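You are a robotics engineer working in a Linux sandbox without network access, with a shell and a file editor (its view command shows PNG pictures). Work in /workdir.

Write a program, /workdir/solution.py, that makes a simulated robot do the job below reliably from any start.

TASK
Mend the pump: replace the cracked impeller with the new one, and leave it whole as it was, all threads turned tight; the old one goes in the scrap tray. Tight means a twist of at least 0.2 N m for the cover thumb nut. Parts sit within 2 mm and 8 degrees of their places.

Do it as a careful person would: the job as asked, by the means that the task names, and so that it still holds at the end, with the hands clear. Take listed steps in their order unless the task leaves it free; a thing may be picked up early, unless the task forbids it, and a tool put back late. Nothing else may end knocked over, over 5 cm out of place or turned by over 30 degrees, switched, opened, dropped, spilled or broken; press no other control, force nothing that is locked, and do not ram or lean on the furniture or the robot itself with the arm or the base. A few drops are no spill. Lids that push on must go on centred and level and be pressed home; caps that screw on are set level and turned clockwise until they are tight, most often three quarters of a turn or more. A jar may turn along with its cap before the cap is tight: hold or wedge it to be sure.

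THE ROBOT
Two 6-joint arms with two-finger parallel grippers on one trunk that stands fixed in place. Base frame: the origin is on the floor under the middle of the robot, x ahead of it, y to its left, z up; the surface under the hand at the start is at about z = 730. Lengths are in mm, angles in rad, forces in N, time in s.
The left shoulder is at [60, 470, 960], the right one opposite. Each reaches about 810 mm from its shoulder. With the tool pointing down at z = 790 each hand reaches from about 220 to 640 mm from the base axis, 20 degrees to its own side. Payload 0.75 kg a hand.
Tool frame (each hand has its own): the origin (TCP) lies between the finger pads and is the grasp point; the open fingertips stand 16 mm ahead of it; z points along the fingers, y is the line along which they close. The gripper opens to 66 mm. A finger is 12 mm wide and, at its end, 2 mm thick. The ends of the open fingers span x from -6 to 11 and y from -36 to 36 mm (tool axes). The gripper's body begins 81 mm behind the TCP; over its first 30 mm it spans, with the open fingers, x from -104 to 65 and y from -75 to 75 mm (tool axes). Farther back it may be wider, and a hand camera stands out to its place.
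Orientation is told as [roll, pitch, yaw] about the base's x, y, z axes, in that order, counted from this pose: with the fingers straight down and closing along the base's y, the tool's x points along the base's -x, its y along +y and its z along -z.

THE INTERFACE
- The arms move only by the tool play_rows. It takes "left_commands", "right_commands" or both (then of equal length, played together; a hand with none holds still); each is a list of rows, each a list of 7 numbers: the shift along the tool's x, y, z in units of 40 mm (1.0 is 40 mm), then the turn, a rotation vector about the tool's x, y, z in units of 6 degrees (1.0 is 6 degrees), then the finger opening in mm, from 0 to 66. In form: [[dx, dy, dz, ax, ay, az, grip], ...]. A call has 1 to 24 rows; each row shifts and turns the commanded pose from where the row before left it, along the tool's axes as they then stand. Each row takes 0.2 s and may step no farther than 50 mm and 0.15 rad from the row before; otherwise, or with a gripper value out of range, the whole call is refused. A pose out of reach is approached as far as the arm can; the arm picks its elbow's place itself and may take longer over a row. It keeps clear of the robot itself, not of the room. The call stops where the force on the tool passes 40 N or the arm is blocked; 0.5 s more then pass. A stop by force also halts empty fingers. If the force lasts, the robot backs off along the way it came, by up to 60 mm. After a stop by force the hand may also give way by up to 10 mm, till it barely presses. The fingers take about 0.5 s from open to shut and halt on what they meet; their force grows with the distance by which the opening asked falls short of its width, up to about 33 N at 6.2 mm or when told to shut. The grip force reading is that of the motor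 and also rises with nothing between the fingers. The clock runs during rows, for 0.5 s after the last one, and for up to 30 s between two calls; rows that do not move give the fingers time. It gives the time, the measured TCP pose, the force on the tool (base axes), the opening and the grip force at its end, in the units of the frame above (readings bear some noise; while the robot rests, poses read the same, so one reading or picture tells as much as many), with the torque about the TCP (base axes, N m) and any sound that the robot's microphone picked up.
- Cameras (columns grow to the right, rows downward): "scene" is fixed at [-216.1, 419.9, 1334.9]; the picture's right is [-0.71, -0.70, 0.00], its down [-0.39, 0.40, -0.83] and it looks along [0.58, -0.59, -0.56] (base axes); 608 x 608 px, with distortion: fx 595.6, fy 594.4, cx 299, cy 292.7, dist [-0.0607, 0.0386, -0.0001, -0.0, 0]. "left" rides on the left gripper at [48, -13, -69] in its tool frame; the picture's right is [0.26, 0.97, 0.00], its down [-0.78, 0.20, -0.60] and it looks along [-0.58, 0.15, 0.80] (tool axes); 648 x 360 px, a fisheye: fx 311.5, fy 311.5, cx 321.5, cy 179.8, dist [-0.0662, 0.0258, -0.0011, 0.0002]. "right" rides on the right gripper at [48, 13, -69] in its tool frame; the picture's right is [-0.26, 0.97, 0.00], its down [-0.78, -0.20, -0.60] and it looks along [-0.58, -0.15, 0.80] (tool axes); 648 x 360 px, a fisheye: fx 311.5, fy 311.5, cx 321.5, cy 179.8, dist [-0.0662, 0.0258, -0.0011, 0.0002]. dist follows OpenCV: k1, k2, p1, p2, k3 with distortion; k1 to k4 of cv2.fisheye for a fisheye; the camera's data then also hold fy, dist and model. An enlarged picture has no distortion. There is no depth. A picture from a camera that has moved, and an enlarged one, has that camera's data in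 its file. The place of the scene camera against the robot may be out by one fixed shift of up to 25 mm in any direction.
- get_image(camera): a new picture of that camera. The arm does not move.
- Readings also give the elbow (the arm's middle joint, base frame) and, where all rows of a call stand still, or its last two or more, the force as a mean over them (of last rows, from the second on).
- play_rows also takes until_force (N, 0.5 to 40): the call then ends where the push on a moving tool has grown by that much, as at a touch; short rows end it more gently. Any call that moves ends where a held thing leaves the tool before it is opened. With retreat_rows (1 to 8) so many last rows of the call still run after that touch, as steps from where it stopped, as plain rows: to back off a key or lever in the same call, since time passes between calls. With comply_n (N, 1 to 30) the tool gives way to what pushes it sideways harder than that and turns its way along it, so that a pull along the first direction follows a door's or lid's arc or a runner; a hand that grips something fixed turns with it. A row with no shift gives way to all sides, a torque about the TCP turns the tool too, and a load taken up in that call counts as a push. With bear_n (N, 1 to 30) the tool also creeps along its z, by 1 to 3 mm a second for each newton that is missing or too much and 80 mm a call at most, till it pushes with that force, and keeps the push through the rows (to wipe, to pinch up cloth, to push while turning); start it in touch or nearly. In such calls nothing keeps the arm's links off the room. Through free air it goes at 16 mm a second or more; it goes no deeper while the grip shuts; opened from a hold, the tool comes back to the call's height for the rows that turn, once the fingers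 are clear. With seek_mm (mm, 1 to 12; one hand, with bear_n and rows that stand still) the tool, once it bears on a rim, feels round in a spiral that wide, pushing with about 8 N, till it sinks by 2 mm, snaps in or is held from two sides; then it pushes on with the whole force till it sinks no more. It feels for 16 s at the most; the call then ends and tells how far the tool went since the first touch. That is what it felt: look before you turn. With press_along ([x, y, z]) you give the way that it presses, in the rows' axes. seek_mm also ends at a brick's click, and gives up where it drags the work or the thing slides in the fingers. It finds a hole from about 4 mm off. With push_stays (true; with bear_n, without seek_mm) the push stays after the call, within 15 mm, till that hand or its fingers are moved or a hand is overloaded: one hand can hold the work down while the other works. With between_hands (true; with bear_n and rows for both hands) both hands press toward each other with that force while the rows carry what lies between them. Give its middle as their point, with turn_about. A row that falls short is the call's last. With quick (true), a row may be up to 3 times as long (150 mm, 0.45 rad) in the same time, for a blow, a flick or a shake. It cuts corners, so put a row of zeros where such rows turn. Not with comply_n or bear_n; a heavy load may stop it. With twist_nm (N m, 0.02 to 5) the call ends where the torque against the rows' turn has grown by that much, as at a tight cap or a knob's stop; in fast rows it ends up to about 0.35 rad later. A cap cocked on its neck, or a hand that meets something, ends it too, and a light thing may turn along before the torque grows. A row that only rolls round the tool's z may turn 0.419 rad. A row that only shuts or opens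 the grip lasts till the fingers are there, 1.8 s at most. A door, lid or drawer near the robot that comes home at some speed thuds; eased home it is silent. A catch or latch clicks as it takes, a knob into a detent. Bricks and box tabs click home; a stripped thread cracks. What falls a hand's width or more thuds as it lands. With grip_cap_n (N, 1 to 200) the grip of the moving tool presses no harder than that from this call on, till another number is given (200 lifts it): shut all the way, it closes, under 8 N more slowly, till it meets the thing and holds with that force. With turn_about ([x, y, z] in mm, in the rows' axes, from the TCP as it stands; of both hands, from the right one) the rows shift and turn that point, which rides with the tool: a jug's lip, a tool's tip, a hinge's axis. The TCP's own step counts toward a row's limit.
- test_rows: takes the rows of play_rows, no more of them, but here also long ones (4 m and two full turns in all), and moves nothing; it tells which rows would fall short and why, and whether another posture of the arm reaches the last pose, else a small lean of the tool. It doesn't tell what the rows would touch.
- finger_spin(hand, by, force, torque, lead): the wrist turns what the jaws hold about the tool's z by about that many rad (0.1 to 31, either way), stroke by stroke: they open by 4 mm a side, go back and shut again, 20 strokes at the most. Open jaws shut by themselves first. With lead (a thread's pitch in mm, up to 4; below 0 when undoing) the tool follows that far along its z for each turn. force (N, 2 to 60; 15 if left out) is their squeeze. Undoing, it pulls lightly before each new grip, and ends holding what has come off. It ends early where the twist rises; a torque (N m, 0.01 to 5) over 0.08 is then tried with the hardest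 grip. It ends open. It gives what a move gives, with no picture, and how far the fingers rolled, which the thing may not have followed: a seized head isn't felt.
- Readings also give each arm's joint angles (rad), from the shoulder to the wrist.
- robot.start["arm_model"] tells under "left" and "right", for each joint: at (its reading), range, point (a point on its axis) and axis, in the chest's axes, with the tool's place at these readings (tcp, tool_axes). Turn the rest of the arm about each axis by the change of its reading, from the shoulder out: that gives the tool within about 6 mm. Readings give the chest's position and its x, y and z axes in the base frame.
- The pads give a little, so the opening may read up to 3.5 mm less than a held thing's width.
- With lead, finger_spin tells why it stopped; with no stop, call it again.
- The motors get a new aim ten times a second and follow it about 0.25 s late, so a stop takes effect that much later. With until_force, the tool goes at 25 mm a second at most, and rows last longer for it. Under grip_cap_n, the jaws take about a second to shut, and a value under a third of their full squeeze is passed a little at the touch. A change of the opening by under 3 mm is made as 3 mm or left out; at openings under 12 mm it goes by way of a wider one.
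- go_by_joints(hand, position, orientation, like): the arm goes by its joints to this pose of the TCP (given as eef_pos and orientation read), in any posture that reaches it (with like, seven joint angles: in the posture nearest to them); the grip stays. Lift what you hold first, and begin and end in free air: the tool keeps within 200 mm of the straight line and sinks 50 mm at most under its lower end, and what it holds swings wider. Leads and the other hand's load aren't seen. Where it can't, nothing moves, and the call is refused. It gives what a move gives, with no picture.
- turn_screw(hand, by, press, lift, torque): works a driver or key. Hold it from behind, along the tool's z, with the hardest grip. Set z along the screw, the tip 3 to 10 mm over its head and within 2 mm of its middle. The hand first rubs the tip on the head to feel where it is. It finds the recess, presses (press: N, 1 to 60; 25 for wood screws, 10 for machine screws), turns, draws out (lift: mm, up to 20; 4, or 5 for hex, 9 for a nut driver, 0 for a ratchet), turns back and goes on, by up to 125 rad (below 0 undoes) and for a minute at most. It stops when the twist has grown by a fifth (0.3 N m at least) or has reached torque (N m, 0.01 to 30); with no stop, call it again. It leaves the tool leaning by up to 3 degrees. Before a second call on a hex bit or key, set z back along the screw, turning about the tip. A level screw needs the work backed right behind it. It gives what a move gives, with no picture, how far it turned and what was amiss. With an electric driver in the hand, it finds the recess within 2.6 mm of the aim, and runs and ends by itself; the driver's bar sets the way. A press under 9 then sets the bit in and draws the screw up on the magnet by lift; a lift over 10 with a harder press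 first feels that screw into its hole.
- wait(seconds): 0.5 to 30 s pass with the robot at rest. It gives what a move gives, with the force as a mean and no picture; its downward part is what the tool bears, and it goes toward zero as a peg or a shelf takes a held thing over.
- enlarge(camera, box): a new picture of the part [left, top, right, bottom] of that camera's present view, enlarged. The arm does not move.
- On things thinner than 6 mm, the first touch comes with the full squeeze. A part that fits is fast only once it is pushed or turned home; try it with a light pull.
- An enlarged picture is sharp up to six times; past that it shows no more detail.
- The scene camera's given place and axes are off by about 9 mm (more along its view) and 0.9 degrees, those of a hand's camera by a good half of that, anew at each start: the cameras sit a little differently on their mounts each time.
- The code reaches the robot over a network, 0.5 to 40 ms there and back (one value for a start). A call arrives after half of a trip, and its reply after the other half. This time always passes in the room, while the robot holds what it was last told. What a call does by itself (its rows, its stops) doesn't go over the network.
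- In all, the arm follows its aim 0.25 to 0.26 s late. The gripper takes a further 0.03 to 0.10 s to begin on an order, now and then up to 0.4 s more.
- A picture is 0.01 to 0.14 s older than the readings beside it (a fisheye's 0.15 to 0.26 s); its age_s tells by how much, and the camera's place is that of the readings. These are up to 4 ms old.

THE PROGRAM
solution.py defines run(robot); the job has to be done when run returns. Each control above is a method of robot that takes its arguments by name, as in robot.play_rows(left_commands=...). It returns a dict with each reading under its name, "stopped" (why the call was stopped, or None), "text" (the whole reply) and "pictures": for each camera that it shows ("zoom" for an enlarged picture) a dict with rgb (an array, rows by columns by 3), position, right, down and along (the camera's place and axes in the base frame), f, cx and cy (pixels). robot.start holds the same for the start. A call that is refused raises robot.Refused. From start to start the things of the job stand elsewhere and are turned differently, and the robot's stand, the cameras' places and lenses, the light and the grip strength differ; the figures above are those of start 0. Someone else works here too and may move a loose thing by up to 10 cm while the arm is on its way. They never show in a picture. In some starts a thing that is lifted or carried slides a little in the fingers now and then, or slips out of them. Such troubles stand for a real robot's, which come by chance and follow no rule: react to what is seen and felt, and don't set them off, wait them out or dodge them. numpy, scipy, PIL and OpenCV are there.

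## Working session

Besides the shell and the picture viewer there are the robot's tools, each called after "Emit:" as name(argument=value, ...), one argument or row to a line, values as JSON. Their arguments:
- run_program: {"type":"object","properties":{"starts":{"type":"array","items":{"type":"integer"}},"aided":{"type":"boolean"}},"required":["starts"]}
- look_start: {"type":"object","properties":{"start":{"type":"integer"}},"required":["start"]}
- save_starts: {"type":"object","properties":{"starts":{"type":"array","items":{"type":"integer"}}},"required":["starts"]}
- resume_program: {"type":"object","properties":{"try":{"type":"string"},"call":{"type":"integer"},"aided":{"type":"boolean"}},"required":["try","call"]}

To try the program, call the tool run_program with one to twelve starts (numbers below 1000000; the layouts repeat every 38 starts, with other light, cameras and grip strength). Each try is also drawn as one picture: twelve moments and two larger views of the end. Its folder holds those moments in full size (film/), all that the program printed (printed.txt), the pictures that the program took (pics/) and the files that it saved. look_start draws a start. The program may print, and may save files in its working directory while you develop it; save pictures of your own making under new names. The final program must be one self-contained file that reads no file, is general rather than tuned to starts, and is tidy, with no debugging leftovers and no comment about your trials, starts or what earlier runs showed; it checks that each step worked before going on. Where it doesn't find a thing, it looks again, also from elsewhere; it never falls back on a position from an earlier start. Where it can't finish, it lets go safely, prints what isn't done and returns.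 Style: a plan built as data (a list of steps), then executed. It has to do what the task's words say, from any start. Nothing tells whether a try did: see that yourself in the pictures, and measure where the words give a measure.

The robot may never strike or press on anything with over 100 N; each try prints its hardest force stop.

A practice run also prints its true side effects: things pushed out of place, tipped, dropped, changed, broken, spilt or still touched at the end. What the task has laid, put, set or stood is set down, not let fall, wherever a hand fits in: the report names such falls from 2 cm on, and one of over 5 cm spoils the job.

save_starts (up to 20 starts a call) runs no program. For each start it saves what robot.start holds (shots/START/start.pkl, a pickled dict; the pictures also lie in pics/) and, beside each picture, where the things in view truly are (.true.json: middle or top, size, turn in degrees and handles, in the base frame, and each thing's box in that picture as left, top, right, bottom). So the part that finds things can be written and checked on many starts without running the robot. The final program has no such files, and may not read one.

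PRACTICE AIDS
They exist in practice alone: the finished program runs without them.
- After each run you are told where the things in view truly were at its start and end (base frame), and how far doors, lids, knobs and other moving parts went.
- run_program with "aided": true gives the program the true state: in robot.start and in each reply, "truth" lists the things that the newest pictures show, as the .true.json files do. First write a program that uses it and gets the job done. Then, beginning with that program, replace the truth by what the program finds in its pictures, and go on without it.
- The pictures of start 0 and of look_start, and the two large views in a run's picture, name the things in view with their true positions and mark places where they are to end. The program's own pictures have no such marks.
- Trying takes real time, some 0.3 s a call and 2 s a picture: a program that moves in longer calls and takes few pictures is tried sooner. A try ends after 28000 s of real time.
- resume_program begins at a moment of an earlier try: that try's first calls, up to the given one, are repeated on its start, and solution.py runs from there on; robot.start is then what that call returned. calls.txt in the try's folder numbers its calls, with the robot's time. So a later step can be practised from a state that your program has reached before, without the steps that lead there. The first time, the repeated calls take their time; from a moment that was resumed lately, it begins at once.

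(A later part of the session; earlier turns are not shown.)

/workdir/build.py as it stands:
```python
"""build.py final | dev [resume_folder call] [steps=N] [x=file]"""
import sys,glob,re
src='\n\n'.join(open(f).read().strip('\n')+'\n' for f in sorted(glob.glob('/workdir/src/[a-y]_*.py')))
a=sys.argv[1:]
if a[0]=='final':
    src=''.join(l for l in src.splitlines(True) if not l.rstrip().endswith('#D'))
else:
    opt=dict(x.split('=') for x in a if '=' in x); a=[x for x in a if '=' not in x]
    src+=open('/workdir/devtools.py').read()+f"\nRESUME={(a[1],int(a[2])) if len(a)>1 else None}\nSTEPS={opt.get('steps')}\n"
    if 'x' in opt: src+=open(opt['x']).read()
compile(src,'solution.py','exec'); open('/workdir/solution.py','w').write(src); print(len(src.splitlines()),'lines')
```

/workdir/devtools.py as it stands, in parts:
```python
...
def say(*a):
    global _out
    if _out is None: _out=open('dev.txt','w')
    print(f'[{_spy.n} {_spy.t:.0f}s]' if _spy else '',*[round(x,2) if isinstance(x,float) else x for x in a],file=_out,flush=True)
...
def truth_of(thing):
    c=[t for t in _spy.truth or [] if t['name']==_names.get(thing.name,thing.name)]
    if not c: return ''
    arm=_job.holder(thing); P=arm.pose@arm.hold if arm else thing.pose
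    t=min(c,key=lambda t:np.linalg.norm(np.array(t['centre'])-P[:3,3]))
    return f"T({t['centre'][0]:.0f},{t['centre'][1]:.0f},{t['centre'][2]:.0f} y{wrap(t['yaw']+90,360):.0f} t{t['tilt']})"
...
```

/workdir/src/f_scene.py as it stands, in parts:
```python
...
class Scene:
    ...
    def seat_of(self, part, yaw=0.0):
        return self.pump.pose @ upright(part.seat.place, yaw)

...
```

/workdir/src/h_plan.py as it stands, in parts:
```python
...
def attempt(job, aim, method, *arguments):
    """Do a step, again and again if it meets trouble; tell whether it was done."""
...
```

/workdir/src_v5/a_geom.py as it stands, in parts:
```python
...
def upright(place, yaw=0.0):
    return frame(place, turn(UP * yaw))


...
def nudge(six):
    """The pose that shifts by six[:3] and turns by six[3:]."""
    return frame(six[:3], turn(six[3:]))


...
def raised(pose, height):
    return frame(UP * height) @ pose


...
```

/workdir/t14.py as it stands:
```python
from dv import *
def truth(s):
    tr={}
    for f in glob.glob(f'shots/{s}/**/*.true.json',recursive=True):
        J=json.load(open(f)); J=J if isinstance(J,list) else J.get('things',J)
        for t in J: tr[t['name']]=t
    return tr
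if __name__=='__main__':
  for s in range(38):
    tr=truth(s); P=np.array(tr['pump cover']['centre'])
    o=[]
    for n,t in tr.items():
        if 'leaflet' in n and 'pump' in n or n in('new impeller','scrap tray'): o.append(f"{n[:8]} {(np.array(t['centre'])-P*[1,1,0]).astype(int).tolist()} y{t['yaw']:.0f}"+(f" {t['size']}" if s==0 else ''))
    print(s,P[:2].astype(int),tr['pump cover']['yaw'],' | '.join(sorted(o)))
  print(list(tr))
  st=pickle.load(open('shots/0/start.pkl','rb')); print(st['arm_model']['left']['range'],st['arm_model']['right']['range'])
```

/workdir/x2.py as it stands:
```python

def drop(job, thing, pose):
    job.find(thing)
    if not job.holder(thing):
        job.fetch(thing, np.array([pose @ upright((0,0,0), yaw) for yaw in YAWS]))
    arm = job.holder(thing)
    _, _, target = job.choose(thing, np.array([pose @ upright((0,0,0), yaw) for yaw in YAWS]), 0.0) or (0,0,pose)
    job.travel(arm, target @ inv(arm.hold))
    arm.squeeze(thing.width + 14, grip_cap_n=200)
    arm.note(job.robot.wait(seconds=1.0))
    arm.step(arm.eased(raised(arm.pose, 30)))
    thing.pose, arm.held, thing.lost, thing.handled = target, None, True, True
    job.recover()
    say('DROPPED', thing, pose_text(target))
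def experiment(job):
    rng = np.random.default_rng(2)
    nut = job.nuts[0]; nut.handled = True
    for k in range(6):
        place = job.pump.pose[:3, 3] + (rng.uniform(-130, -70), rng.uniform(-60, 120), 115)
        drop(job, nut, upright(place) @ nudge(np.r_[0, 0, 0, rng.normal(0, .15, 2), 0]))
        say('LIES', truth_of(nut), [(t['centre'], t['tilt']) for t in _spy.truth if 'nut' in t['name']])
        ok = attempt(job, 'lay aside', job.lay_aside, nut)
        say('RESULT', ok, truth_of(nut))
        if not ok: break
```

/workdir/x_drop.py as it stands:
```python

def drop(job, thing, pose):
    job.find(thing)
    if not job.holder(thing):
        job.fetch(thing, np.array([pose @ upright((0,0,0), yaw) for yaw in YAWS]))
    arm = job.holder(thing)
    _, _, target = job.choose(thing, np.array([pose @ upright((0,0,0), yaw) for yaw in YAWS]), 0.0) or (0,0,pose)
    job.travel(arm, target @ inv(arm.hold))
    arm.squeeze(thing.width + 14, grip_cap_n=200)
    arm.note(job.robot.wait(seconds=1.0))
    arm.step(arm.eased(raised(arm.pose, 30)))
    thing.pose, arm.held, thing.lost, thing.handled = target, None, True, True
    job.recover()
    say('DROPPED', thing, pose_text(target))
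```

```bash
cd /workdir && python build.py dev 031_start40 75 x=x2.py && (timeout 570 python sim.py q 2>&1 | cut -c1-220)
```

```text
1781 lines
0 [350.  45.] left 0 t=548 smax=590 gap=(10.1, 'left thumb nut', 'right thumb nut') cpu=3 [0.0, 0.0] choices 15 inf []
1 [450.  -5.] left 0 t=539 smax=590 gap=(21.4, 'left thumb nut', 'cover') cpu=3 [0.0, 0.0] choices 15 inf []
2 [400.  -5.] left 0 t=539 smax=590 gap=(21.6, 'new impeller', 'platform') cpu=3 [0.0, 0.0] choices 15 inf []
3 [450.  -5.] left 0 t=539 smax=590 gap=(22.0, 'cracked impeller', 'scrap tray') cpu=3 [0.0, 0.0] choices 15 inf []
4 [450.  -5.] left 0 t=532 smax=590 gap=(21.5, 'left thumb nut', 'cover') cpu=3 [0.0, 0.0] choices 15 inf []
5 [450.  -5.] left 0 t=537 smax=590 gap=(21.6, 'right thumb nut', 'cover') cpu=3 [0.0, 0.0] choices 15 inf []
6 [450.  95.] left 0 t=557 smax=590 gap=(21.9, 'left thumb nut', 'cover') cpu=3 [0.0, 0.0] choices 18 inf ['new impeller']
7 [ 450. -105.] left 0 t=543 smax=590 gap=(22.1, 'left thumb nut', 'pump') cpu=4 [0.0, 0.0] choices 18 inf ['cracked impeller']
8 [500.  95.] left 0 t=876 smax=590 gap=(22.0, 'cracked impeller', 'scrap tray') cpu=9 [0.0, np.float64(37.33197415181576)] choices 18 inf ['new impeller']
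9 [450.  -5.] left 0 t=536 smax=590 gap=(21.6, 'cracked impeller', 'scrap tray') cpu=3 [0.0, 0.0] choices 15 inf []
10 [350.  45.] left 0 t=549 smax=590 gap=(18.4, 'cover', 'platform') cpu=3 [0.0, 0.0] choices 15 inf []
11 [400.  45.] left 0 t=538 smax=590 gap=(21.5, 'cracked impeller', 'scrap tray') cpu=3 [0.0, 0.0] choices 15 inf []
12 [350. 145.] left 0 t=534 smax=590 gap=(10.2, 'cover', 'platform') cpu=3 [0.0, 0.0] choices 15 inf []
13 [350.  45.] left 0 t=538 smax=590 gap=(7.9, 'left thumb nut', 'cover') cpu=3 [0.0, 0.0] choices 15 inf []
14 [400.  95.] left 0 t=521 smax=590 gap=(22.1, 'left thumb nut', 'pump') cpu=3 [0.0, 0.0] choices 15 inf []
15 [400.  45.] left 0 t=534 smax=590 gap=(21.6, 'right thumb nut', 'cover') cpu=3 [0.0, 0.0] choices 15 inf []
16 [450.  95.] left 0 t=552 smax=590 gap=(14.4, 'new impeller', 'pump') cpu=4 [0.0, 0.0] choices 18 inf ['new impeller']
17 [450. -55.] left 0 t=864 smax=590 gap=(18.9, 'left thumb nut', 'right thumb nut') cpu=10 [np.float64(32.914679095592305), 0.0] choices 18 inf ['cracked impeller']
18 [450.  -5.] left 0 t=537 smax=590 gap=(21.6, 'cracked impeller', 'scrap tray') cpu=3 [0.0, 0.0] choices 15 inf []
19 [350.  45.] left 0 t=545 smax=590 gap=(15.9, 'left thumb nut', 'platform') cpu=3 [0.0, 0.0] choices 15 inf []
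20 [500.  95.] left 0 t=844 smax=590 gap=(19.1, 'cover', 'new impeller') cpu=9 [0.0, np.float64(37.36311247939591)] choices 15 inf []
21 [400.  95.] left 0 t=527 smax=590 gap=(18.3, 'cover', 'pump') cpu=3 [0.0, 0.0] choices 15 inf []
22 [450.  95.] left 0 t=554 smax=590 gap=(21.1, 'cover', 'pump') cpu=4 [0.0, 0.0] choices 18 inf ['cracked impeller']
23 [350.  95.] left 0 t=539 smax=590 gap=(13.1, 'right thumb nut', 'platform') cpu=3 [0.0, 0.0] choices 15 inf []
24 [400. -55.] left 0 t=521 smax=590 gap=(21.4, 'new impeller', 'platform') cpu=3 [0.0, 0.0] choices 15 inf []
25 [350.  45.] left 0 t=539 smax=590 gap=(10.1, 'left thumb nut', 'right thumb nut') cpu=3 [0.0, 0.0] choices 15 inf []
26 [400.  45.] left 0 t=532 smax=590 gap=(21.5, 'right thumb nut', 'cover') cpu=3 [0.0, 0.0] choices 15 inf []
27 [450.  95.] left 0 t=518 smax=590 gap=(22.0, 'left thumb nut', 'cover') cpu=3 [0.0, 0.0] choices 15 inf []
28 [400.  95.] left 0 t=557 smax=590 gap=(22.0, 'cover', 'left thumb nut') cpu=4 [0.0, 0.0] choices 18 inf ['new impeller']
29 [450. 145.] left 0 t=554 smax=590 gap=(22.0, 'left thumb nut', 'cover') cpu=4 [0.0, 0.0] choices 18 inf ['new impeller']
30 [350.  45.] left 0 t=548 smax=590 gap=(7.6, 'left thumb nut', 'cover') cpu=3 [0.0, 0.0] choices 15 inf []
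31 [400. 145.] left 0 t=520 smax=590 gap=(19.2, 'cover', 'cracked impeller') cpu=3 [0.0, 0.0] choices 15 inf []
32 [400.  -5.] left 0 t=536 smax=590 gap=(21.6, 'right thumb nut', 'cover') cpu=3 [0.0, 0.0] choices 15 inf []
33 [350.  45.] left 0 t=543 smax=590 gap=(10.1, 'left thumb nut', 'right thumb nut') cpu=3 [0.0, 0.0] choices 15 inf []
34 [450.  -5.] left 0 t=539 smax=590 gap=(21.5, 'right thumb nut', 'cover') cpu=3 [0.0, 0.0] choices 15 inf []
35 [350.  95.] left 0 t=537 smax=590 gap=(10.2, 'cover', 'platform') cpu=3 [0.0, 0.0] choices 15 inf []
36 [350.  45.] left 0 t=538 smax=590 gap=(15.9, 'left thumb nut', 'platform') cpu=3 [0.0, 0.0] choices 15 inf []
37 [400.  -5.] left 0 t=538 smax=590 gap=(17.9, 'left thumb nut', 'new impeller') cpu=3 [0.0, 0.0] choices 15 inf []
```

Emit:
resume_program(
  try="031_start40",
  call=75,
  aided=true,
)

```text
start 40: the program ran to its end; ended at 1383 s after 407 calls; force stops 0; side effects: pump nut0 on the floor; picture: runs/033_start40/film.png
truly, at the start (base frame, mm): new impeller middle [253.0, -212.0, 752.0], turned -68.0 degrees; pump cover middle [400.0, -5.0, 821.0], turned -90.0 degrees; cover thumb nut middle [400.0, 49.0, 822.0], turned -90.0 degrees; cover thumb nut middle [400.0, -59.0, 822.0], turned -90.0 degrees; pump scrap top [422.0, 145.0, 734.0], turned -56.0 degrees; scrap tray middle [422.0, 145.0, 741.0], turned -56.0 degrees; black lead boot middle [475.0, -431.0, 754.0], turned 0.0 degrees
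truly, at the end (base frame, mm): new impeller middle [253.0, -212.0, 752.0], turned -68.0 degrees; pump cover middle [400.0, -5.0, 821.0], turned -90.0 degrees; cover thumb nut middle [400.0, -59.0, 822.0], turned -90.0 degrees; pump scrap top [422.0, 145.0, 734.0], turned -56.0 degrees; scrap tray middle [422.0, 145.0, 741.0], turned -56.0 degrees; black lead boot middle [475.0, -431.0, 754.0], turned 0.0 degrees; red lead boot middle [475.0, -493.0, 754.0], turned 0.0 degrees; red lead boot middle [475.0, -555.0, 754.0], turned 0.0 degrees; black coil lead middle [590.0, -431.0, 752.0]; leaflet middle [677.0, -108.0, 856.0], turned -99.0 degrees
Trying to lay aside: the left thumb nut isn't between the fingers.
Trying to lay aside: the left thumb nut is not where it was.
Trying to lay aside: the left thumb nut is not where it was.
Trying to lay aside: the left thumb nut lies where no hand can take it.
Trying to lay aside: the left thumb nut lies where no hand can take it.
Trying to lay aside: the left thumb nut lies where no hand can take it.
Trying to lay aside: the left thumb nut is not where it was.
Trying to lay aside: the left thumb nut can't be found.
Trying to lay aside: the left thumb nut lies where no hand can take it.
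Trying to lay aside: the left thumb nut is not where it was.
The pump is mended.
```

```bash
cd /workdir && grep -vE ' pump (OK|no)|settled' runs/033_start40/dev.txt | cut -c1-200 | grep -E 'DROPPED|LIES|RESULT|TROUBLE|grip|choose|resight|down|hold' | head -90
```

```text
[75 0s] choose left thumb nut 3.97 ('left', '(284.0,-16.3,845.0 y43.1 t21.3)', 'leans', array([0.12, 0.25]))
[80 159s] l resight left thumb nut OK 0.92/128 arm [ 0.  0. -0.  0.  0.  0.] (288.7,79.7,730.0 y180.0 t0.0) T(293,84,737 y-135 t0)
[83 162s] l resight left thumb nut OK 0.72/134 arm [ 0. -0. -0. -0.  0. -0.] (288.6,79.9,730.0 y-179.9 t0.0) T(293,84,737 y-135 t0)
[87 168s] grip left thumb nut F=[-1.2, 1.2, -0.2] M=[-0.14, -0.1, 0.0] open=24.8 ff=33.1 lag=[-1. -8.  2.  3. -0. -6.]
[91 173s] l hold left thumb nut 0.88/133 waist [ 1.7  0.1 10.5] change [-0.1  0.5  0.1] (288.8,81.2,847.1 y179.9 t0.7) T(292,86,853 y-135 t0) open 24.8
[91 173s] choose left thumb nut 3.16 ('left', '(284.0,-16.3,845.0 y43.1 t21.3)', 'leans', array([0.13, 0.24]))
[91 173s] choose left thumb nut 3.16 ('left', '(284.0,-16.3,845.0 y43.1 t21.3)', 'leans', array([0.13, 0.24]))
[98 187s] DROPPED left thumb nut (284.0,-16.3,845.0 y43.1 t21.3)
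[98 187s] LIES T(335,-15,739 y-127 t13) [([335.0, -15.0, 739.0], 13), ([400.0, -59.0, 822.0], 0)]
[106 208s] choose left thumb nut 14.07 ('right', '(288.3,-40.0,730.0 y60.0 t0.0)', 'leans', array([0.12, 0.12]))
[110 220s] r resight left thumb nut OK 0.96/137 arm [-0. -0. -0. -0.  0. -0.] (334.8,-17.9,730.2 y42.1 t15.9) T(335,-15,739 y-127 t13)
[115 227s] r resight left thumb nut OK 0.77/136 arm [-0.  0.  0. -0. -0.  0.] (334.1,-19.5,732.1 y42.8 t12.6) T(335,-15,739 y-127 t13)
[119 233s] grip left thumb nut F=[-1.2, -1.3, -0.1] M=[0.13, 0.01, 0.06] open=24.8 ff=33.5 lag=[ 2. -8.  1.  3. -4.  0.]
[123 238s] r hold left thumb nut 0.74/127 waist [ 2.3 -0.1 13.4] change [-0.4  3.6  0.3] (332.2,-18.3,845.2 y43.2 t9.4) T(333,-13,852 y-128 t9) open 24.5
[123 238s] choose left thumb nut 3.03 ('right', '(288.3,-25.0,730.0 y60.0 t0.0)', 'leans', array([0.39, 0.19]))
[127 243s] r hold left thumb nut 0.79/127 waist [ 2.1 -0.2 13.8] change [-0.1  0.3  0.2] (288.5,-24.9,754.2 y60.1 t0.2) T(291,-20,761 y-111 t1) open 24.5
[129 247s] down left thumb nut -0.7 F=[-1.5, -3.9, 3.7] M=[-0.19, 0.05, 0.0] open=24.5 ff=33.1 lag=[ 5.  8.  3.  5. -8.  0.]
[133 251s] r resight left thumb nut no 0.56/132 arm [-0.  0.  0.  0. -0.  0.] (288.9,-22.3,730.0 y59.8 t0.0) T(292,-17,737 y-111 t0)
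[133 251s] RESULT True T(292,-17,737 y-111 t0)
[133 251s] choose left thumb nut 1.22 ('left', '(304.3,61.1,845.0 y59.8 t7.2)', 'leans', array([0.12, 0.05]))
[139 269s] l resight left thumb nut OK 0.93/127 arm [ 0. -0. -0. -0.  0. -0.] (289.2,-22.1,730.0 y59.5 t0.0) T(292,-17,737 y-111 t0)
[142 272s] l resight left thumb nut OK 0.81/129 arm [-0. -0.  0. -0. -0. -0.] (289.2,-21.4,730.0 y59.3 t0.0) T(292,-17,737 y-111 t0)
[147 280s] grip left thumb nut F=[-0.6, 1.7, 0.6] M=[0.15, 0.04, 0.01] open=24.5 ff=32.7 lag=[ 3. -5.  6.  7. -4. -1.]
[151 284s] l hold left thumb nut 0.81/125 waist [ 1.2 -0.  11.7] change [-0.1  0.6  0.3] (286.6,-17.4,838.3 y59.5 t1.9) T(289,-12,845 y-111 t2) open 24.5
[151 284s] choose left thumb nut 0.3 ('left', '(304.3,61.1,845.0 y59.8 t7.2)', 'leans', array([0.13, 0.05]))
[151 284s] choose left thumb nut 0.3 ('left', '(304.3,61.1,845.0 y59.8 t7.2)', 'leans', array([0.13, 0.05]))
[158 295s] DROPPED left thumb nut (304.3,61.1,845.0 y59.8 t7.2)
[158 295s] LIES T(400,-59,822 y0 t0) [([519.0, 1269.0, 13.0], 90), ([400.0, -59.0, 822.0], 0)]
[208 468s] choose left thumb nut 85.27 ('left', '(259.6,112.2,733.2 y-120.0 t22.3)', 'leans', array([0.62, 0.63]))
[212 480s] l resight left thumb nut no 0.57/141 arm [ 0.  -0.   0.   0.  -0.1  0. ] (389.4,197.7,761.3 y-55.8 t94.0) T(400,-59,822 y0 t0)
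[215 489s] l resight left thumb nut OK 0.59/146 arm [ 0.  -0.1  0.   0.  -0.1  0. ] (390.2,198.1,761.3 y-55.6 t94.0) T(400,-59,822 y0 t0)
[219 501s] grip left thumb nut F=[2.9, -3.8, 0.2] M=[0.07, 0.13, 0.05] open=0.0 ff=25.7 lag=[ 2. -6.  3. -8.  3. -0.]
[219 501s] TROUBLE lay aside the left thumb nut isn't between the fingers
[246 573s] choose left thumb nut 77.1 ('left', '(259.6,112.2,733.2 y-120.0 t22.3)', 'leans', array([0.68, 0.63]))
[251 589s] l resight left thumb nut no 0.34/88 arm [ 0.  -0.2  0.1  0.   0.   0. ] (278.2,237.1,747.4 y89.9 t97.2) T(400,-59,822 y0 t0)
[251 589s] choose left thumb nut 76.87 ('left', '(259.6,112.2,733.2 y-120.0 t22.3)', 'leans', array([0.67, 0.63]))
[256 601s] l resight left thumb nut no 0.55/142 arm [-0.1  0.4 -0.1 -0.  -0.1 -0. ] (297.7,234.9,752.3 y90.4 t97.0) T(400,-59,822 y0 t0)
[256 601s] choose left thumb nut 58.4 ('left', '(259.2,66.5,732.2 y-120.0 t14.9)', 'leans', array([0.53, 0.65]))
[261 616s] l resight left thumb nut no 0.06/135 arm [0. 0. 0. 0. 0. 0.] (377.1,254.2,752.1 y-88.7 t82.7) T(400,-59,822 y0 t0)
[261 616s] TROUBLE lay aside the left thumb nut is not where it was
[274 654s] choose left thumb nut 74.22 ('left', '(259.6,67.2,733.2 y-120.0 t22.3)', 'leans', array([0.62, 0.63]))
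[278 666s] l resight left thumb nut no 0.03/125 arm [ 0.2 -0.  -0.  -0.  -0.  -0. ] (367.9,227.9,746.2 y90.0 t94.0) T(400,-59,822 y0 t0)
[278 666s] TROUBLE lay aside the left thumb nut is not where it was
[299 742s] choose left thumb nut inf None
[299 742s] TROUBLE lay aside the left thumb nut lies where no hand can take it
[326 849s] choose left thumb nut inf None
[326 849s] TROUBLE lay aside the left thumb nut lies where no hand can take it
[346 923s] choose left thumb nut inf None
[346 923s] TROUBLE lay aside the left thumb nut lies where no hand can take it
[360 971s] choose left thumb nut 196.96 ('left', '(303.3,190.6,742.9 y90.0 t90.0)', 'leans', array([0.41, 0.  ]))
[365 988s] l resight left thumb nut OK 0.63/139 arm [-0.  -0.  -0.1  0.   0.  -0. ] (419.6,126.7,763.8 y-147.6 t119.6) T(400,-59,822 y0 t0)
[368 998s] l resight left thumb nut no 0.24/127 arm [-0.2 -0.4  0.1  0.  -0.  -0. ] (413.8,130.2,763.7 y-148.2 t119.6) T(400,-59,822 y0 t0)
[368 998s] TROUBLE lay aside the left thumb nut is not where it was
[426 1199s] TROUBLE lay aside the left thumb nut can't be found
[451 1284s] choose left thumb nut inf None
[451 1284s] TROUBLE lay aside the left thumb nut lies where no hand can take it
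[471 1349s] choose left thumb nut 77.29 ('left', '(259.6,112.2,733.2 y-120.0 t22.3)', 'leans', array([0.68, 0.63]))
[476 1366s] l resight left thumb nut no 0.33/89 arm [ 0. -0.  0.  0.  0.  0.] (281.8,241.3,766.3 y89.8 t97.4) T(400,-59,822 y0 t0)
[476 1366s] choose left thumb nut 63.71 ('left', '(259.2,66.5,732.2 y-120.0 t14.9)', 'leans', array([0.65, 0.65]))
[482 1383s] l resight left thumb nut no 0.21/139 arm [-0.6  0.   0.  -0.   0.1 -0. ] (416.8,253.2,759.5 y80.3 t89.6) T(400,-59,822 y0 t0)
[482 1383s] TROUBLE lay aside the left thumb nut is not where it was
[482 1383s] RESULT False T(400,-59,822 y0 t0)
```

View /workdir/runs/033_start40/film.png

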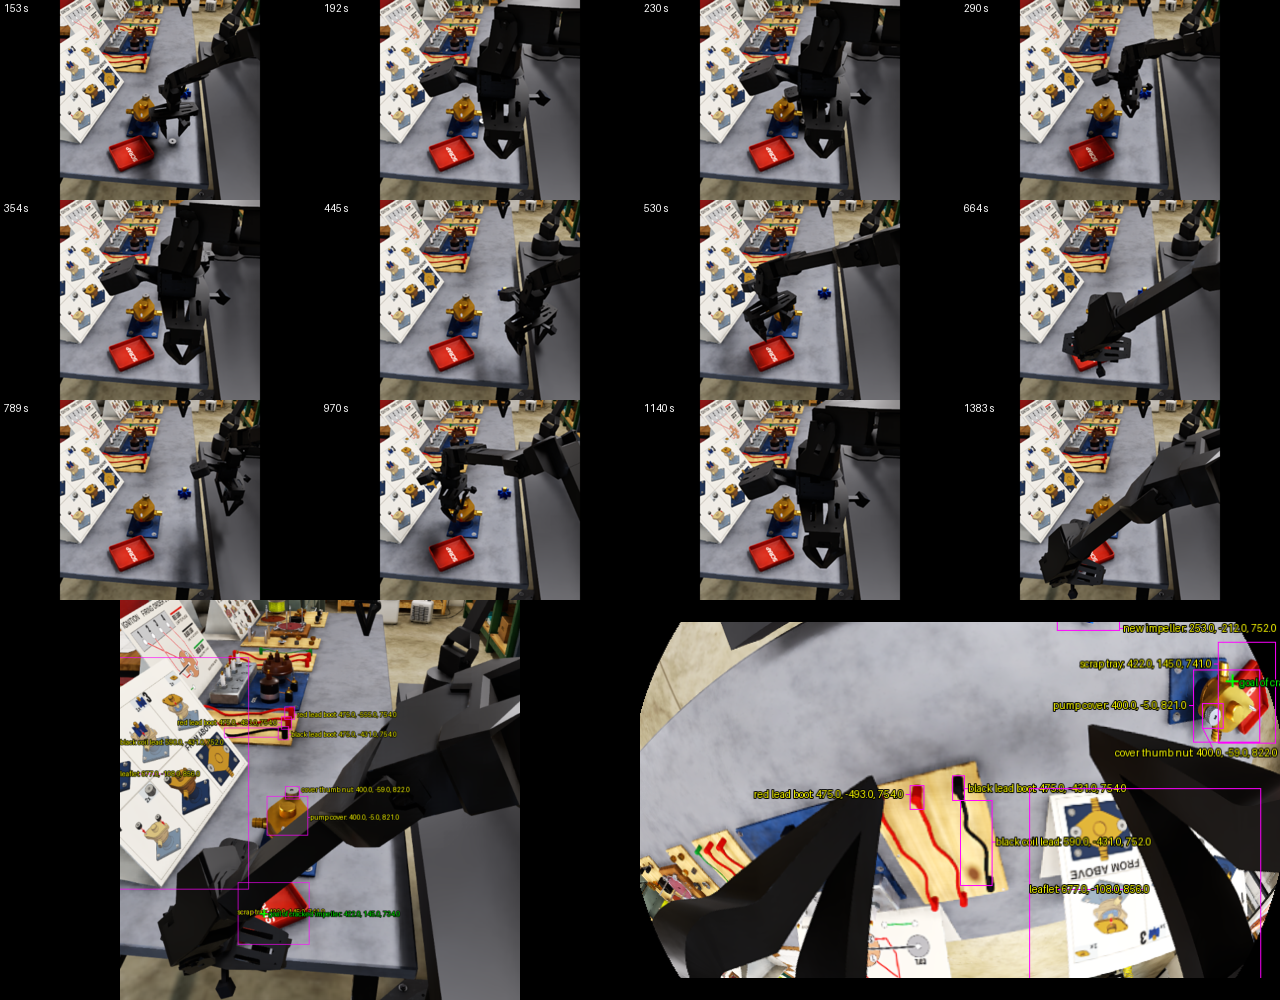

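```bash
cd /workdir && cat > x_tail3.py <<'EOF'
def experiment(job):
    rng = np.random.default_rng(3)
    thing = job.cover
    for k in range(5):
        if k in (0, 3):
            pose = raised(job.seat_of(thing), rng.uniform(20, 40)) @ nudge(np.r_[rng.normal(0, 4 + 5 * k, 2), 0, rng.normal(0, .08, 2), 0])
        else:
            pose = upright(job.pump.pose[:3, 3] + (rng.uniform(-120, -50), rng.uniform(-100, 100), 115)) @ nudge(np.r_[0, 0, 0, rng.normal(0, .1, 2), 0])
        drop(job, thing, pose)
        say('LIES', truth_of(thing))
        ok = attempt(job, 'lay aside', job.lay_aside, thing)
        say('RESULT', ok, truth_of(thing))
        if not ok: break
EOF
cat x_drop.py x_tail3.py > x3.py && python build.py dev 031_start40 138 x=x3.py
```

```text
1784 lines
```

Emit:
resume_program(
  try="031_start40",
  call=138,
  aided=true,
)

```text
start 40: the program ran to its end; ended at 1336 s after 496 calls; force stops 0; side effects: none; picture: runs/034_start40/film.png
truly, at the start (base frame, mm): new impeller middle [253.0, -212.0, 752.0], turned -68.0 degrees; pump cover middle [400.0, -5.0, 821.0], turned -90.0 degrees; cover thumb nut middle [400.0, 49.0, 822.0], turned -90.0 degrees; cover thumb nut middle [400.0, -59.0, 822.0], turned -90.0 degrees; pump scrap top [422.0, 145.0, 734.0], turned -56.0 degrees; scrap tray middle [422.0, 145.0, 741.0], turned -56.0 degrees; black lead boot middle [475.0, -431.0, 754.0], turned 0.0 degrees
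truly, at the end (base frame, mm): new impeller middle [253.0, -212.0, 752.0], turned -68.0 degrees; pump cover middle [265.0, -17.0, 741.0], turned 117.0 degrees; cover thumb nut middle [293.0, 84.0, 737.0], turned 135.0 degrees; cover thumb nut middle [364.0, -139.0, 737.0], turned 130.0 degrees; cracked impeller middle [400.0, -5.0, 804.0], turned -90.0 degrees; pump scrap top [422.0, 145.0, 734.0], turned -56.0 degrees; scrap tray middle [422.0, 145.0, 741.0], turned -56.0 degrees; leaflet middle [677.0, -108.0, 856.0], turned -99.0 degrees
Trying to lay aside: the cover isn't between the fingers.
Trying to lay aside: the cover isn't between the fingers.
Trying to lay aside: the cover can't be found.
Trying to lay aside: the cover isn't between the fingers.
Trying to lay aside: the cover isn't between the fingers.
Trying to lay aside: the cover can't be found.
Trying to lay aside: the cover isn't between the fingers.
Trying to lay aside: the cover isn't between the fingers.
Trying to lay aside: the cover can't be found.
Trying to lay aside: the cover isn't between the fingers.
The pump is mended.
```

```bash
cd /workdir && grep -vE ' pump (OK|no)|settled' runs/034_start40/dev.txt | cut -c1-200 | grep -E 'DROPPED|LIES|RESULT|TROUBLE|grip|choose|resight|down|hold|STOP' | head -60
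```

```text
[138 0s] choose cover 8.71 ('right', '(388.1,-8.4,831.7 y-0.0 t3.3)', 'leans', array([0.12, 0.11]))
[147 280s] grip cover F=[0.5, 0.0, 0.5] M=[0.01, -0.2, -0.03] open=29.4 ff=33.1 lag=[  1. -13.   5.   3.  -5.  -3.]
[151 285s] r hold cover 0.86/200 waist [ 1.3 -0.1 10.9] change [-0.1 -1.  -0.4] (395.5,-13.5,836.9 y0.6 t1.1) T(397,-8,847 y0 t2) open 29.4
[151 285s] choose cover 2.88 ('right', '(388.1,-8.4,831.7 y-0.0 t3.3)', 'leans', array([0.1, 0.1]))
[151 285s] choose cover 2.88 ('right', '(388.1,-8.4,831.7 y-0.0 t3.3)', 'leans', array([0.1, 0.1]))
[159 297s] DROPPED cover (388.1,-8.4,831.7 y-0.0 t3.3)
[159 297s] LIES T(385,-3,833 y0 t26)
[192 388s] choose cover 9.84 ('right', '(438.3,-175.0,730.0 y-150.0 t0.0)', 'leans', array([0.2 , 0.24]))
[196 401s] r resight cover OK 0.75/188 arm [ 0.  -0.  -0.2 -0.  -0.  -0. ] (389.0,-7.6,824.3 y-1.1 t24.4) T(385,-3,833 y0 t26)
[199 404s] r resight cover OK 0.93/164 arm [ 0.1 -0.1 -0.5 -0.1 -0.1 -0. ] (388.3,-7.9,823.9 y-0.7 t24.5) T(385,-3,833 y0 t26)
[201 408s] grip cover F=[-0.9, -0.7, 0.4] M=[0.04, 0.05, -0.03] open=29.1 ff=32.9 lag=[ 2. -4.  3.  1. -6. -3.]
[205 413s] r hold cover 0.87/241 waist [ 2.2 -0.1 13. ] change [ 0.8  1.1 -0.4] (384.3,-18.3,844.2 y0.1 t24.3) T(381,-13,853 y0 t24) open 29.1
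[205 413s] choose cover 5.19 ('right', '(438.3,-175.0,730.0 y-150.0 t0.0)', 'leans', array([0.18, 0.26]))
[210 423s] r hold cover 0.89/315 waist [ 2.2 -0.1 13.1] change [-0.1 -0.1  0.1] (439.0,-173.2,758.6 y-150.4 t1.0) T(442,-168,769 y-150 t1) open 29.1
[212 426s] down cover 0.06 F=[-5.7, -5.5, 6.2] M=[-0.32, 0.13, -0.16] open=29.1 ff=32.4 lag=[  3.  16.  -7.  -1. -10.  -3.]
[216 430s] r resight cover OK 0.96/285 arm [ 0.1 -0.1 -0.2  0.  -0.  -0. ] (437.9,-177.1,729.9 y-149.8 t0.1) T(440,-170,741 y-150 t0)
[216 430s] RESULT True T(440,-170,741 y-150 t0)
[216 430s] choose cover 0.34 ('right', '(308.7,-14.2,845.0 y-135.1 t5.1)', 'leans', array([0.  , 0.09]))
[221 437s] r resight cover OK 1.00/310 arm [ 0.1 -0.1 -0.3  0.  -0.   0. ] (438.3,-176.6,729.8 y-149.8 t0.1) T(440,-170,741 y-150 t0)
[224 440s] r resight cover OK 1.00/315 arm [ 0.  -0.   0.3 -0.1 -0.  -0. ] (438.0,-176.2,729.9 y-150.0 t0.1) T(440,-170,741 y-150 t0)
[229 447s] grip cover F=[-0.5, -0.6, -1.2] M=[-0.05, 0.02, 0.0] open=28.8 ff=33.1 lag=[ 1. -7. -1. -4. -5. -3.]
[233 452s] r hold cover 0.88/325 waist [ 2.7 -0.1 11.3] change [-0.2  0.3 -0.2] (437.0,-177.7,839.7 y-149.8 t1.2) T(440,-172,850 y-150 t1) open 28.8
[233 452s] choose cover 0.36 ('right', '(308.7,-14.2,845.0 y-135.1 t5.1)', 'leans', array([0.01, 0.09]))
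[233 452s] choose cover 0.36 ('right', '(308.7,-14.2,845.0 y-135.1 t5.1)', 'leans', array([0.01, 0.09]))
[241 465s] DROPPED cover (308.7,-14.2,845.0 y-135.1 t5.1)
[241 465s] LIES T(253,-126,741 y-88 t0)
[250 487s] choose cover 5.36 ('right', '(438.3,-175.0,730.0 y150.0 t0.0)', 'leans', array([0.12, 0.12]))
[254 499s] r resight cover OK 0.89/179 arm [ 0.1 -0.   1.1  0.   0.1 -0. ] (250.2,-130.9,730.3 y-87.9 t0.0) T(253,-126,741 y-88 t0)
[257 502s] r resight cover OK 0.85/183 arm [-0.  -0.   0.1  0.   0.1 -0. ] (250.6,-131.0,730.3 y-88.0 t0.1) T(253,-126,741 y-88 t0)
[259 505s] grip cover F=[2.3, 4.4, 0.1] M=[-0.2, 0.15, 0.09] open=29.4 ff=33.0 lag=[  1. -11.   2.   4.   4.  -5.]
[263 510s] r hold cover 0.69/197 waist [ 3.5  0.1 11.7] change [ 0.1 -0.3  0.3] (250.3,-133.0,843.8 y-88.7 t0.9) T(253,-128,854 y-88 t1) open 29.4
[263 510s] choose cover 2.68 ('right', '(438.3,-175.0,730.0 y150.0 t0.0)', 'leans', array([0.11, 0.11]))
[268 520s] r hold cover 0.88/196 waist [ 3.7  0.  12.2] change [ 0.2 -0.1 -0.2] (437.7,-174.7,753.5 y150.4 t0.2) T(440,-169,764 y151 t0) open 29.4
[270 523s] down cover -0.18 F=[-5.2, -3.7, 1.6] M=[-0.22, 0.22, 0.02] open=29.4 ff=32.9 lag=[-1.  5. -4. -2. -2. -7.]
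[274 527s] r resight cover OK 1.00/189 arm [ 0.1 -0.  -0.5  0.1  0.  -0. ] (440.8,-174.4,729.8 y149.3 t0.1) T(443,-167,741 y150 t0)
[274 527s] RESULT True T(443,-167,741 y150 t0)
[274 527s] choose cover 0.09 ('right', '(286.3,-31.8,845.0 y180.0 t2.6)', 'leans', array([0.  , 0.05]))
[279 534s] r resight cover OK 0.99/214 arm [ 0.  -0.1 -0.1  0.  -0.  -0. ] (440.4,-174.5,729.8 y149.3 t0.1) T(443,-167,741 y150 t0)
[282 537s] r resight cover OK 1.00/249 arm [-0.  -0.   0.2 -0.   0.  -0. ] (440.6,-173.9,729.8 y149.5 t0.1) T(443,-167,741 y150 t0)
[288 544s] grip cover F=[-1.8, -1.6, -1.0] M=[0.03, -0.24, 0.0] open=29.4 ff=33.0 lag=[  1. -14.   7.  -6.  -1.  -1.]
[292 549s] r hold cover 0.88/228 waist [ 2.6 -0.  10.8] change [ 0.1 -0.7 -0.1] (435.7,-177.8,840.7 y149.6 t1.2) T(438,-172,852 y150 t1) open 29.4
[292 549s] choose cover 0.09 ('right', '(286.3,-31.8,845.0 y180.0 t2.6)', 'leans', array([0.02, 0.05]))
[292 549s] choose cover 0.09 ('right', '(286.3,-31.8,845.0 y180.0 t2.6)', 'leans', array([0.02, 0.05]))
[300 562s] DROPPED cover (286.3,-31.8,845.0 y180.0 t2.6)
[300 562s] LIES T(290,-25,741 y-180 t0)
[306 574s] choose cover 2.36 ('right', '(438.3,-175.0,730.0 y-180.0 t0.0)', 'leans', array([0., 0.]))
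[310 584s] r resight cover OK 0.99/291 arm [-0.  -0.   0.1  0.  -0.  -0. ] (286.2,-30.6,730.2 y179.5 t0.0) T(290,-25,741 y-180 t0)
[313 587s] r resight cover OK 0.99/272 arm [ 0.1 -0.  -0.2 -0.   0.   0. ] (285.8,-31.2,730.1 y179.8 t0.0) T(290,-25,741 y-180 t0)
[315 591s] grip cover F=[1.4, 2.3, 0.4] M=[-0.08, 0.09, 0.01] open=29.4 ff=32.9 lag=[  1. -17.  10.   3.  -6.  -4.]
[319 596s] r hold cover 0.87/238 waist [ 2.2 -0.1 11. ] change [ 0.2 -0.1 -0. ] (284.8,-36.6,840.4 y179.7 t1.4) T(288,-31,851 y179 t1) open 29.4
[319 596s] choose cover 2.13 ('right', '(438.3,-175.0,730.0 y-180.0 t0.0)', 'leans', array([0.01, 0.01]))
[324 602s] r hold cover 0.84/249 waist [ 1.6  0.  10.9] change [-0.3  1.   0.3] (439.8,-172.9,754.5 y179.6 t1.1) T(442,-167,765 y-180 t1) open 29.4
[326 606s] down cover 0.4 F=[-3.2, -0.6, 6.7] M=[-0.18, -0.06, -0.02] open=29.4 ff=33.1 lag=[ -5.   9.   9. -12.  -7.  -0.]
[330 610s] r resight cover OK 1.00/262 arm [-0.   0.   0.3 -0.   0.  -0. ] (437.9,-173.2,730.0 y179.9 t0.0) T(440,-167,741 y-180 t0)
[330 610s] RESULT True T(440,-167,741 y-180 t0)
[330 610s] choose cover 0.94 ('right', '(378.3,-17.5,841.7 y-150.0 t2.5)', 'leans', array([0.  , 0.04]))
[333 612s] r resight cover OK 1.00/307 arm [ 0. -0. -0. -0. -0.  0.] (438.9,-174.4,730.0 y180.0 t0.0) T(440,-167,741 y-180 t0)
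[336 615s] r resight cover OK 1.00/251 arm [-0. -0.  0. -0.  0. -0.] (438.4,-174.0,730.0 y180.0 t0.0) T(440,-167,741 y-180 t0)
[338 619s] grip cover F=[-0.9, -1.5, -0.3] M=[-0.01, -0.03, 0.0] open=29.4 ff=33.3 lag=[ -2. -14.   0.  -3.   2.  -5.]
[342 624s] r hold cover 0.84/264 waist [ 1.6 -0.1 10.3] change [ 0.2 -0.2 -0. ] (435.7,-177.1,841.7 y180.0 t1.1) T(438,-171,852 y-180 t1) open 29.4
```

View /workdir/runs/034_start40/film.png

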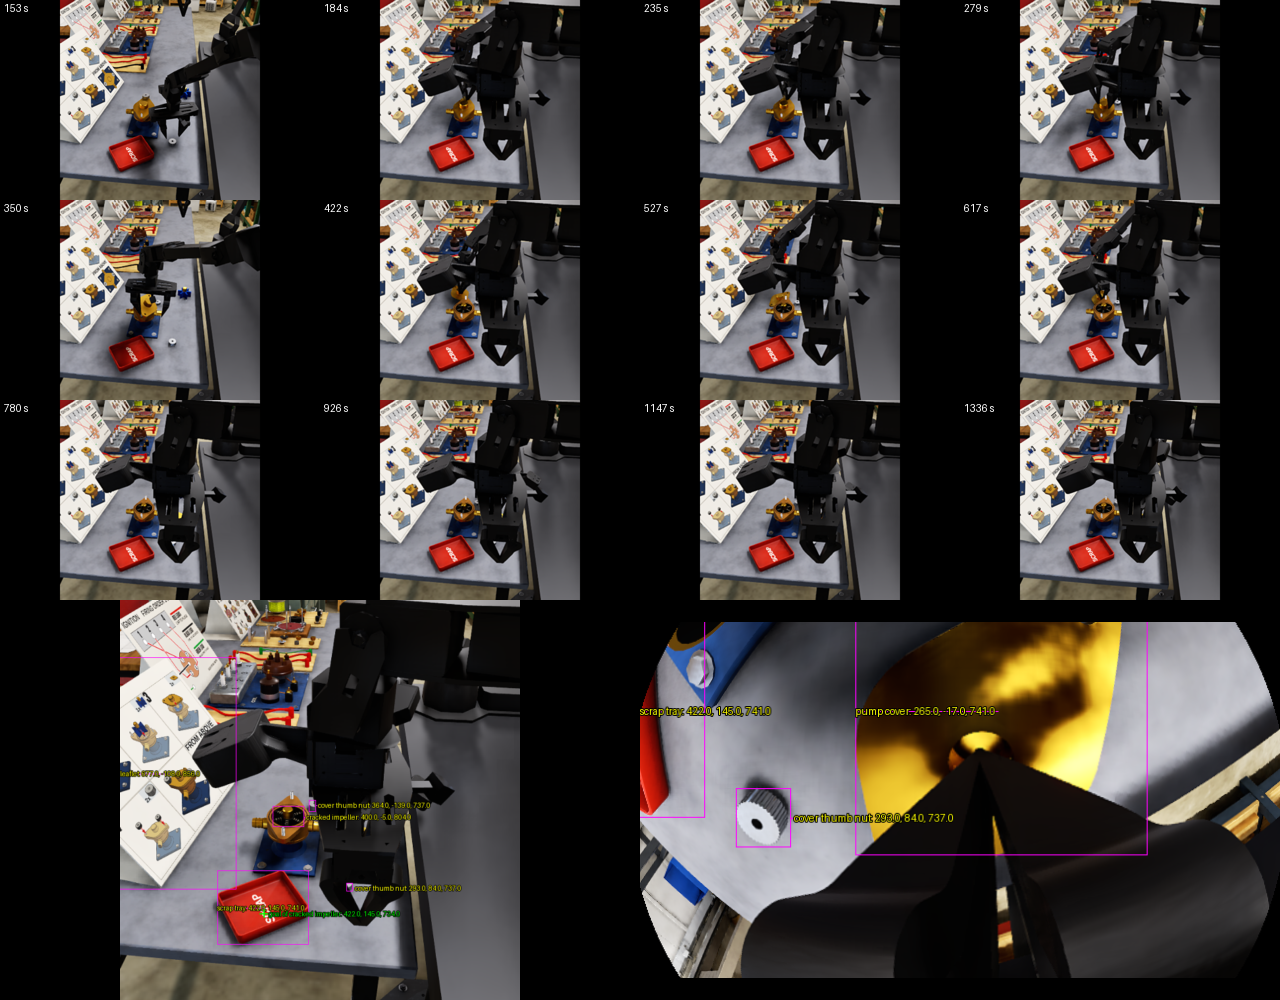

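```bash
cd /workdir && cat > x_tail4.py <<'EOF'
def experiment(job):
    rng = np.random.default_rng(4)
    thing = job.old
    for k in range(6):
        if k in (0, 3):
            pose = raised(job.seat_of(thing), rng.uniform(35, 60)) @ nudge(np.r_[rng.normal(0, 3 + 3 * k, 2), 0, rng.normal(0, .08, 2), 0])
        elif k == 1:
            pose = upright(job.tray.pose[:3, 3] + (10, 5, 115)) @ nudge(np.r_[0, 0, 0, rng.normal(0, .1, 2), 0])
        else:
            pose = upright(job.pump.pose[:3, 3] + (rng.uniform(-120, -70), rng.uniform(-50, 50), 115)) @ nudge(np.r_[0, 0, 0, rng.normal(0, .1, 2), 0])
        drop(job, thing, pose)
        say('LIES', truth_of(thing))
        ok = attempt(job, 'scrap', job.scrap, thing)
        say('RESULT', ok, truth_of(thing))
        if not ok: break
EOF
cat x_drop.py x_tail4.py > x4.py && python build.py dev 031_start40 168 x=x4.py
```

```text
1786 lines
```

Emit:
resume_program(
  try="031_start40",
  call=168,
  aided=true,
)

```text
start 40: the program ran to its end; ended at 4682 s after 608 calls; force stops 0; side effects: pump worn was dropped, not set down; picture: runs/035_start40/film.png
truly, at the start (base frame, mm): new impeller middle [253.0, -212.0, 752.0], turned -68.0 degrees; pump cover middle [400.0, -5.0, 821.0], turned -90.0 degrees; cover thumb nut middle [400.0, 49.0, 822.0], turned -90.0 degrees; cover thumb nut middle [400.0, -59.0, 822.0], turned -90.0 degrees; pump scrap top [422.0, 145.0, 734.0], turned -56.0 degrees; scrap tray middle [422.0, 145.0, 741.0], turned -56.0 degrees; black lead boot middle [475.0, -431.0, 754.0], turned 0.0 degrees
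truly, at the end (base frame, mm): new impeller middle [253.0, -212.0, 752.0], turned -68.0 degrees; pump cover middle [455.0, -154.0, 741.0], turned -120.0 degrees; cover thumb nut middle [293.0, 84.0, 737.0], turned 135.0 degrees; cover thumb nut middle [364.0, -139.0, 737.0], turned 130.0 degrees; cracked impeller middle [521.0, -236.0, 755.0], turned 148.0 degrees; pump scrap top [422.0, 145.0, 734.0], turned -56.0 degrees; scrap tray middle [422.0, 145.0, 741.0], turned -56.0 degrees; black lead boot middle [475.0, -431.0, 754.0], turned 0.0 degrees; red lead boot middle [475.0, -493.0, 754.0], turned 0.0 degrees; red lead boot middle [475.0, -555.0, 754.0], turned 0.0 degrees; black coil lead middle [590.0, -431.0, 752.0]
Trying to scrap: the cracked impeller can't be found.
Trying to scrap: the cracked impeller can't be found.
Trying to scrap: the cracked impeller can't be found.
Trying to scrap: the cracked impeller can't be found.
Trying to scrap: the cracked impeller can't be found.
Trying to scrap: the cracked impeller can't be found.
Trying to scrap: the cracked impeller can't be found.
Trying to scrap: the cracked impeller can't be found.
Trying to scrap: the cracked impeller can't be found.
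Trying to scrap: the cracked impeller can't be found.
The pump is mended.
```

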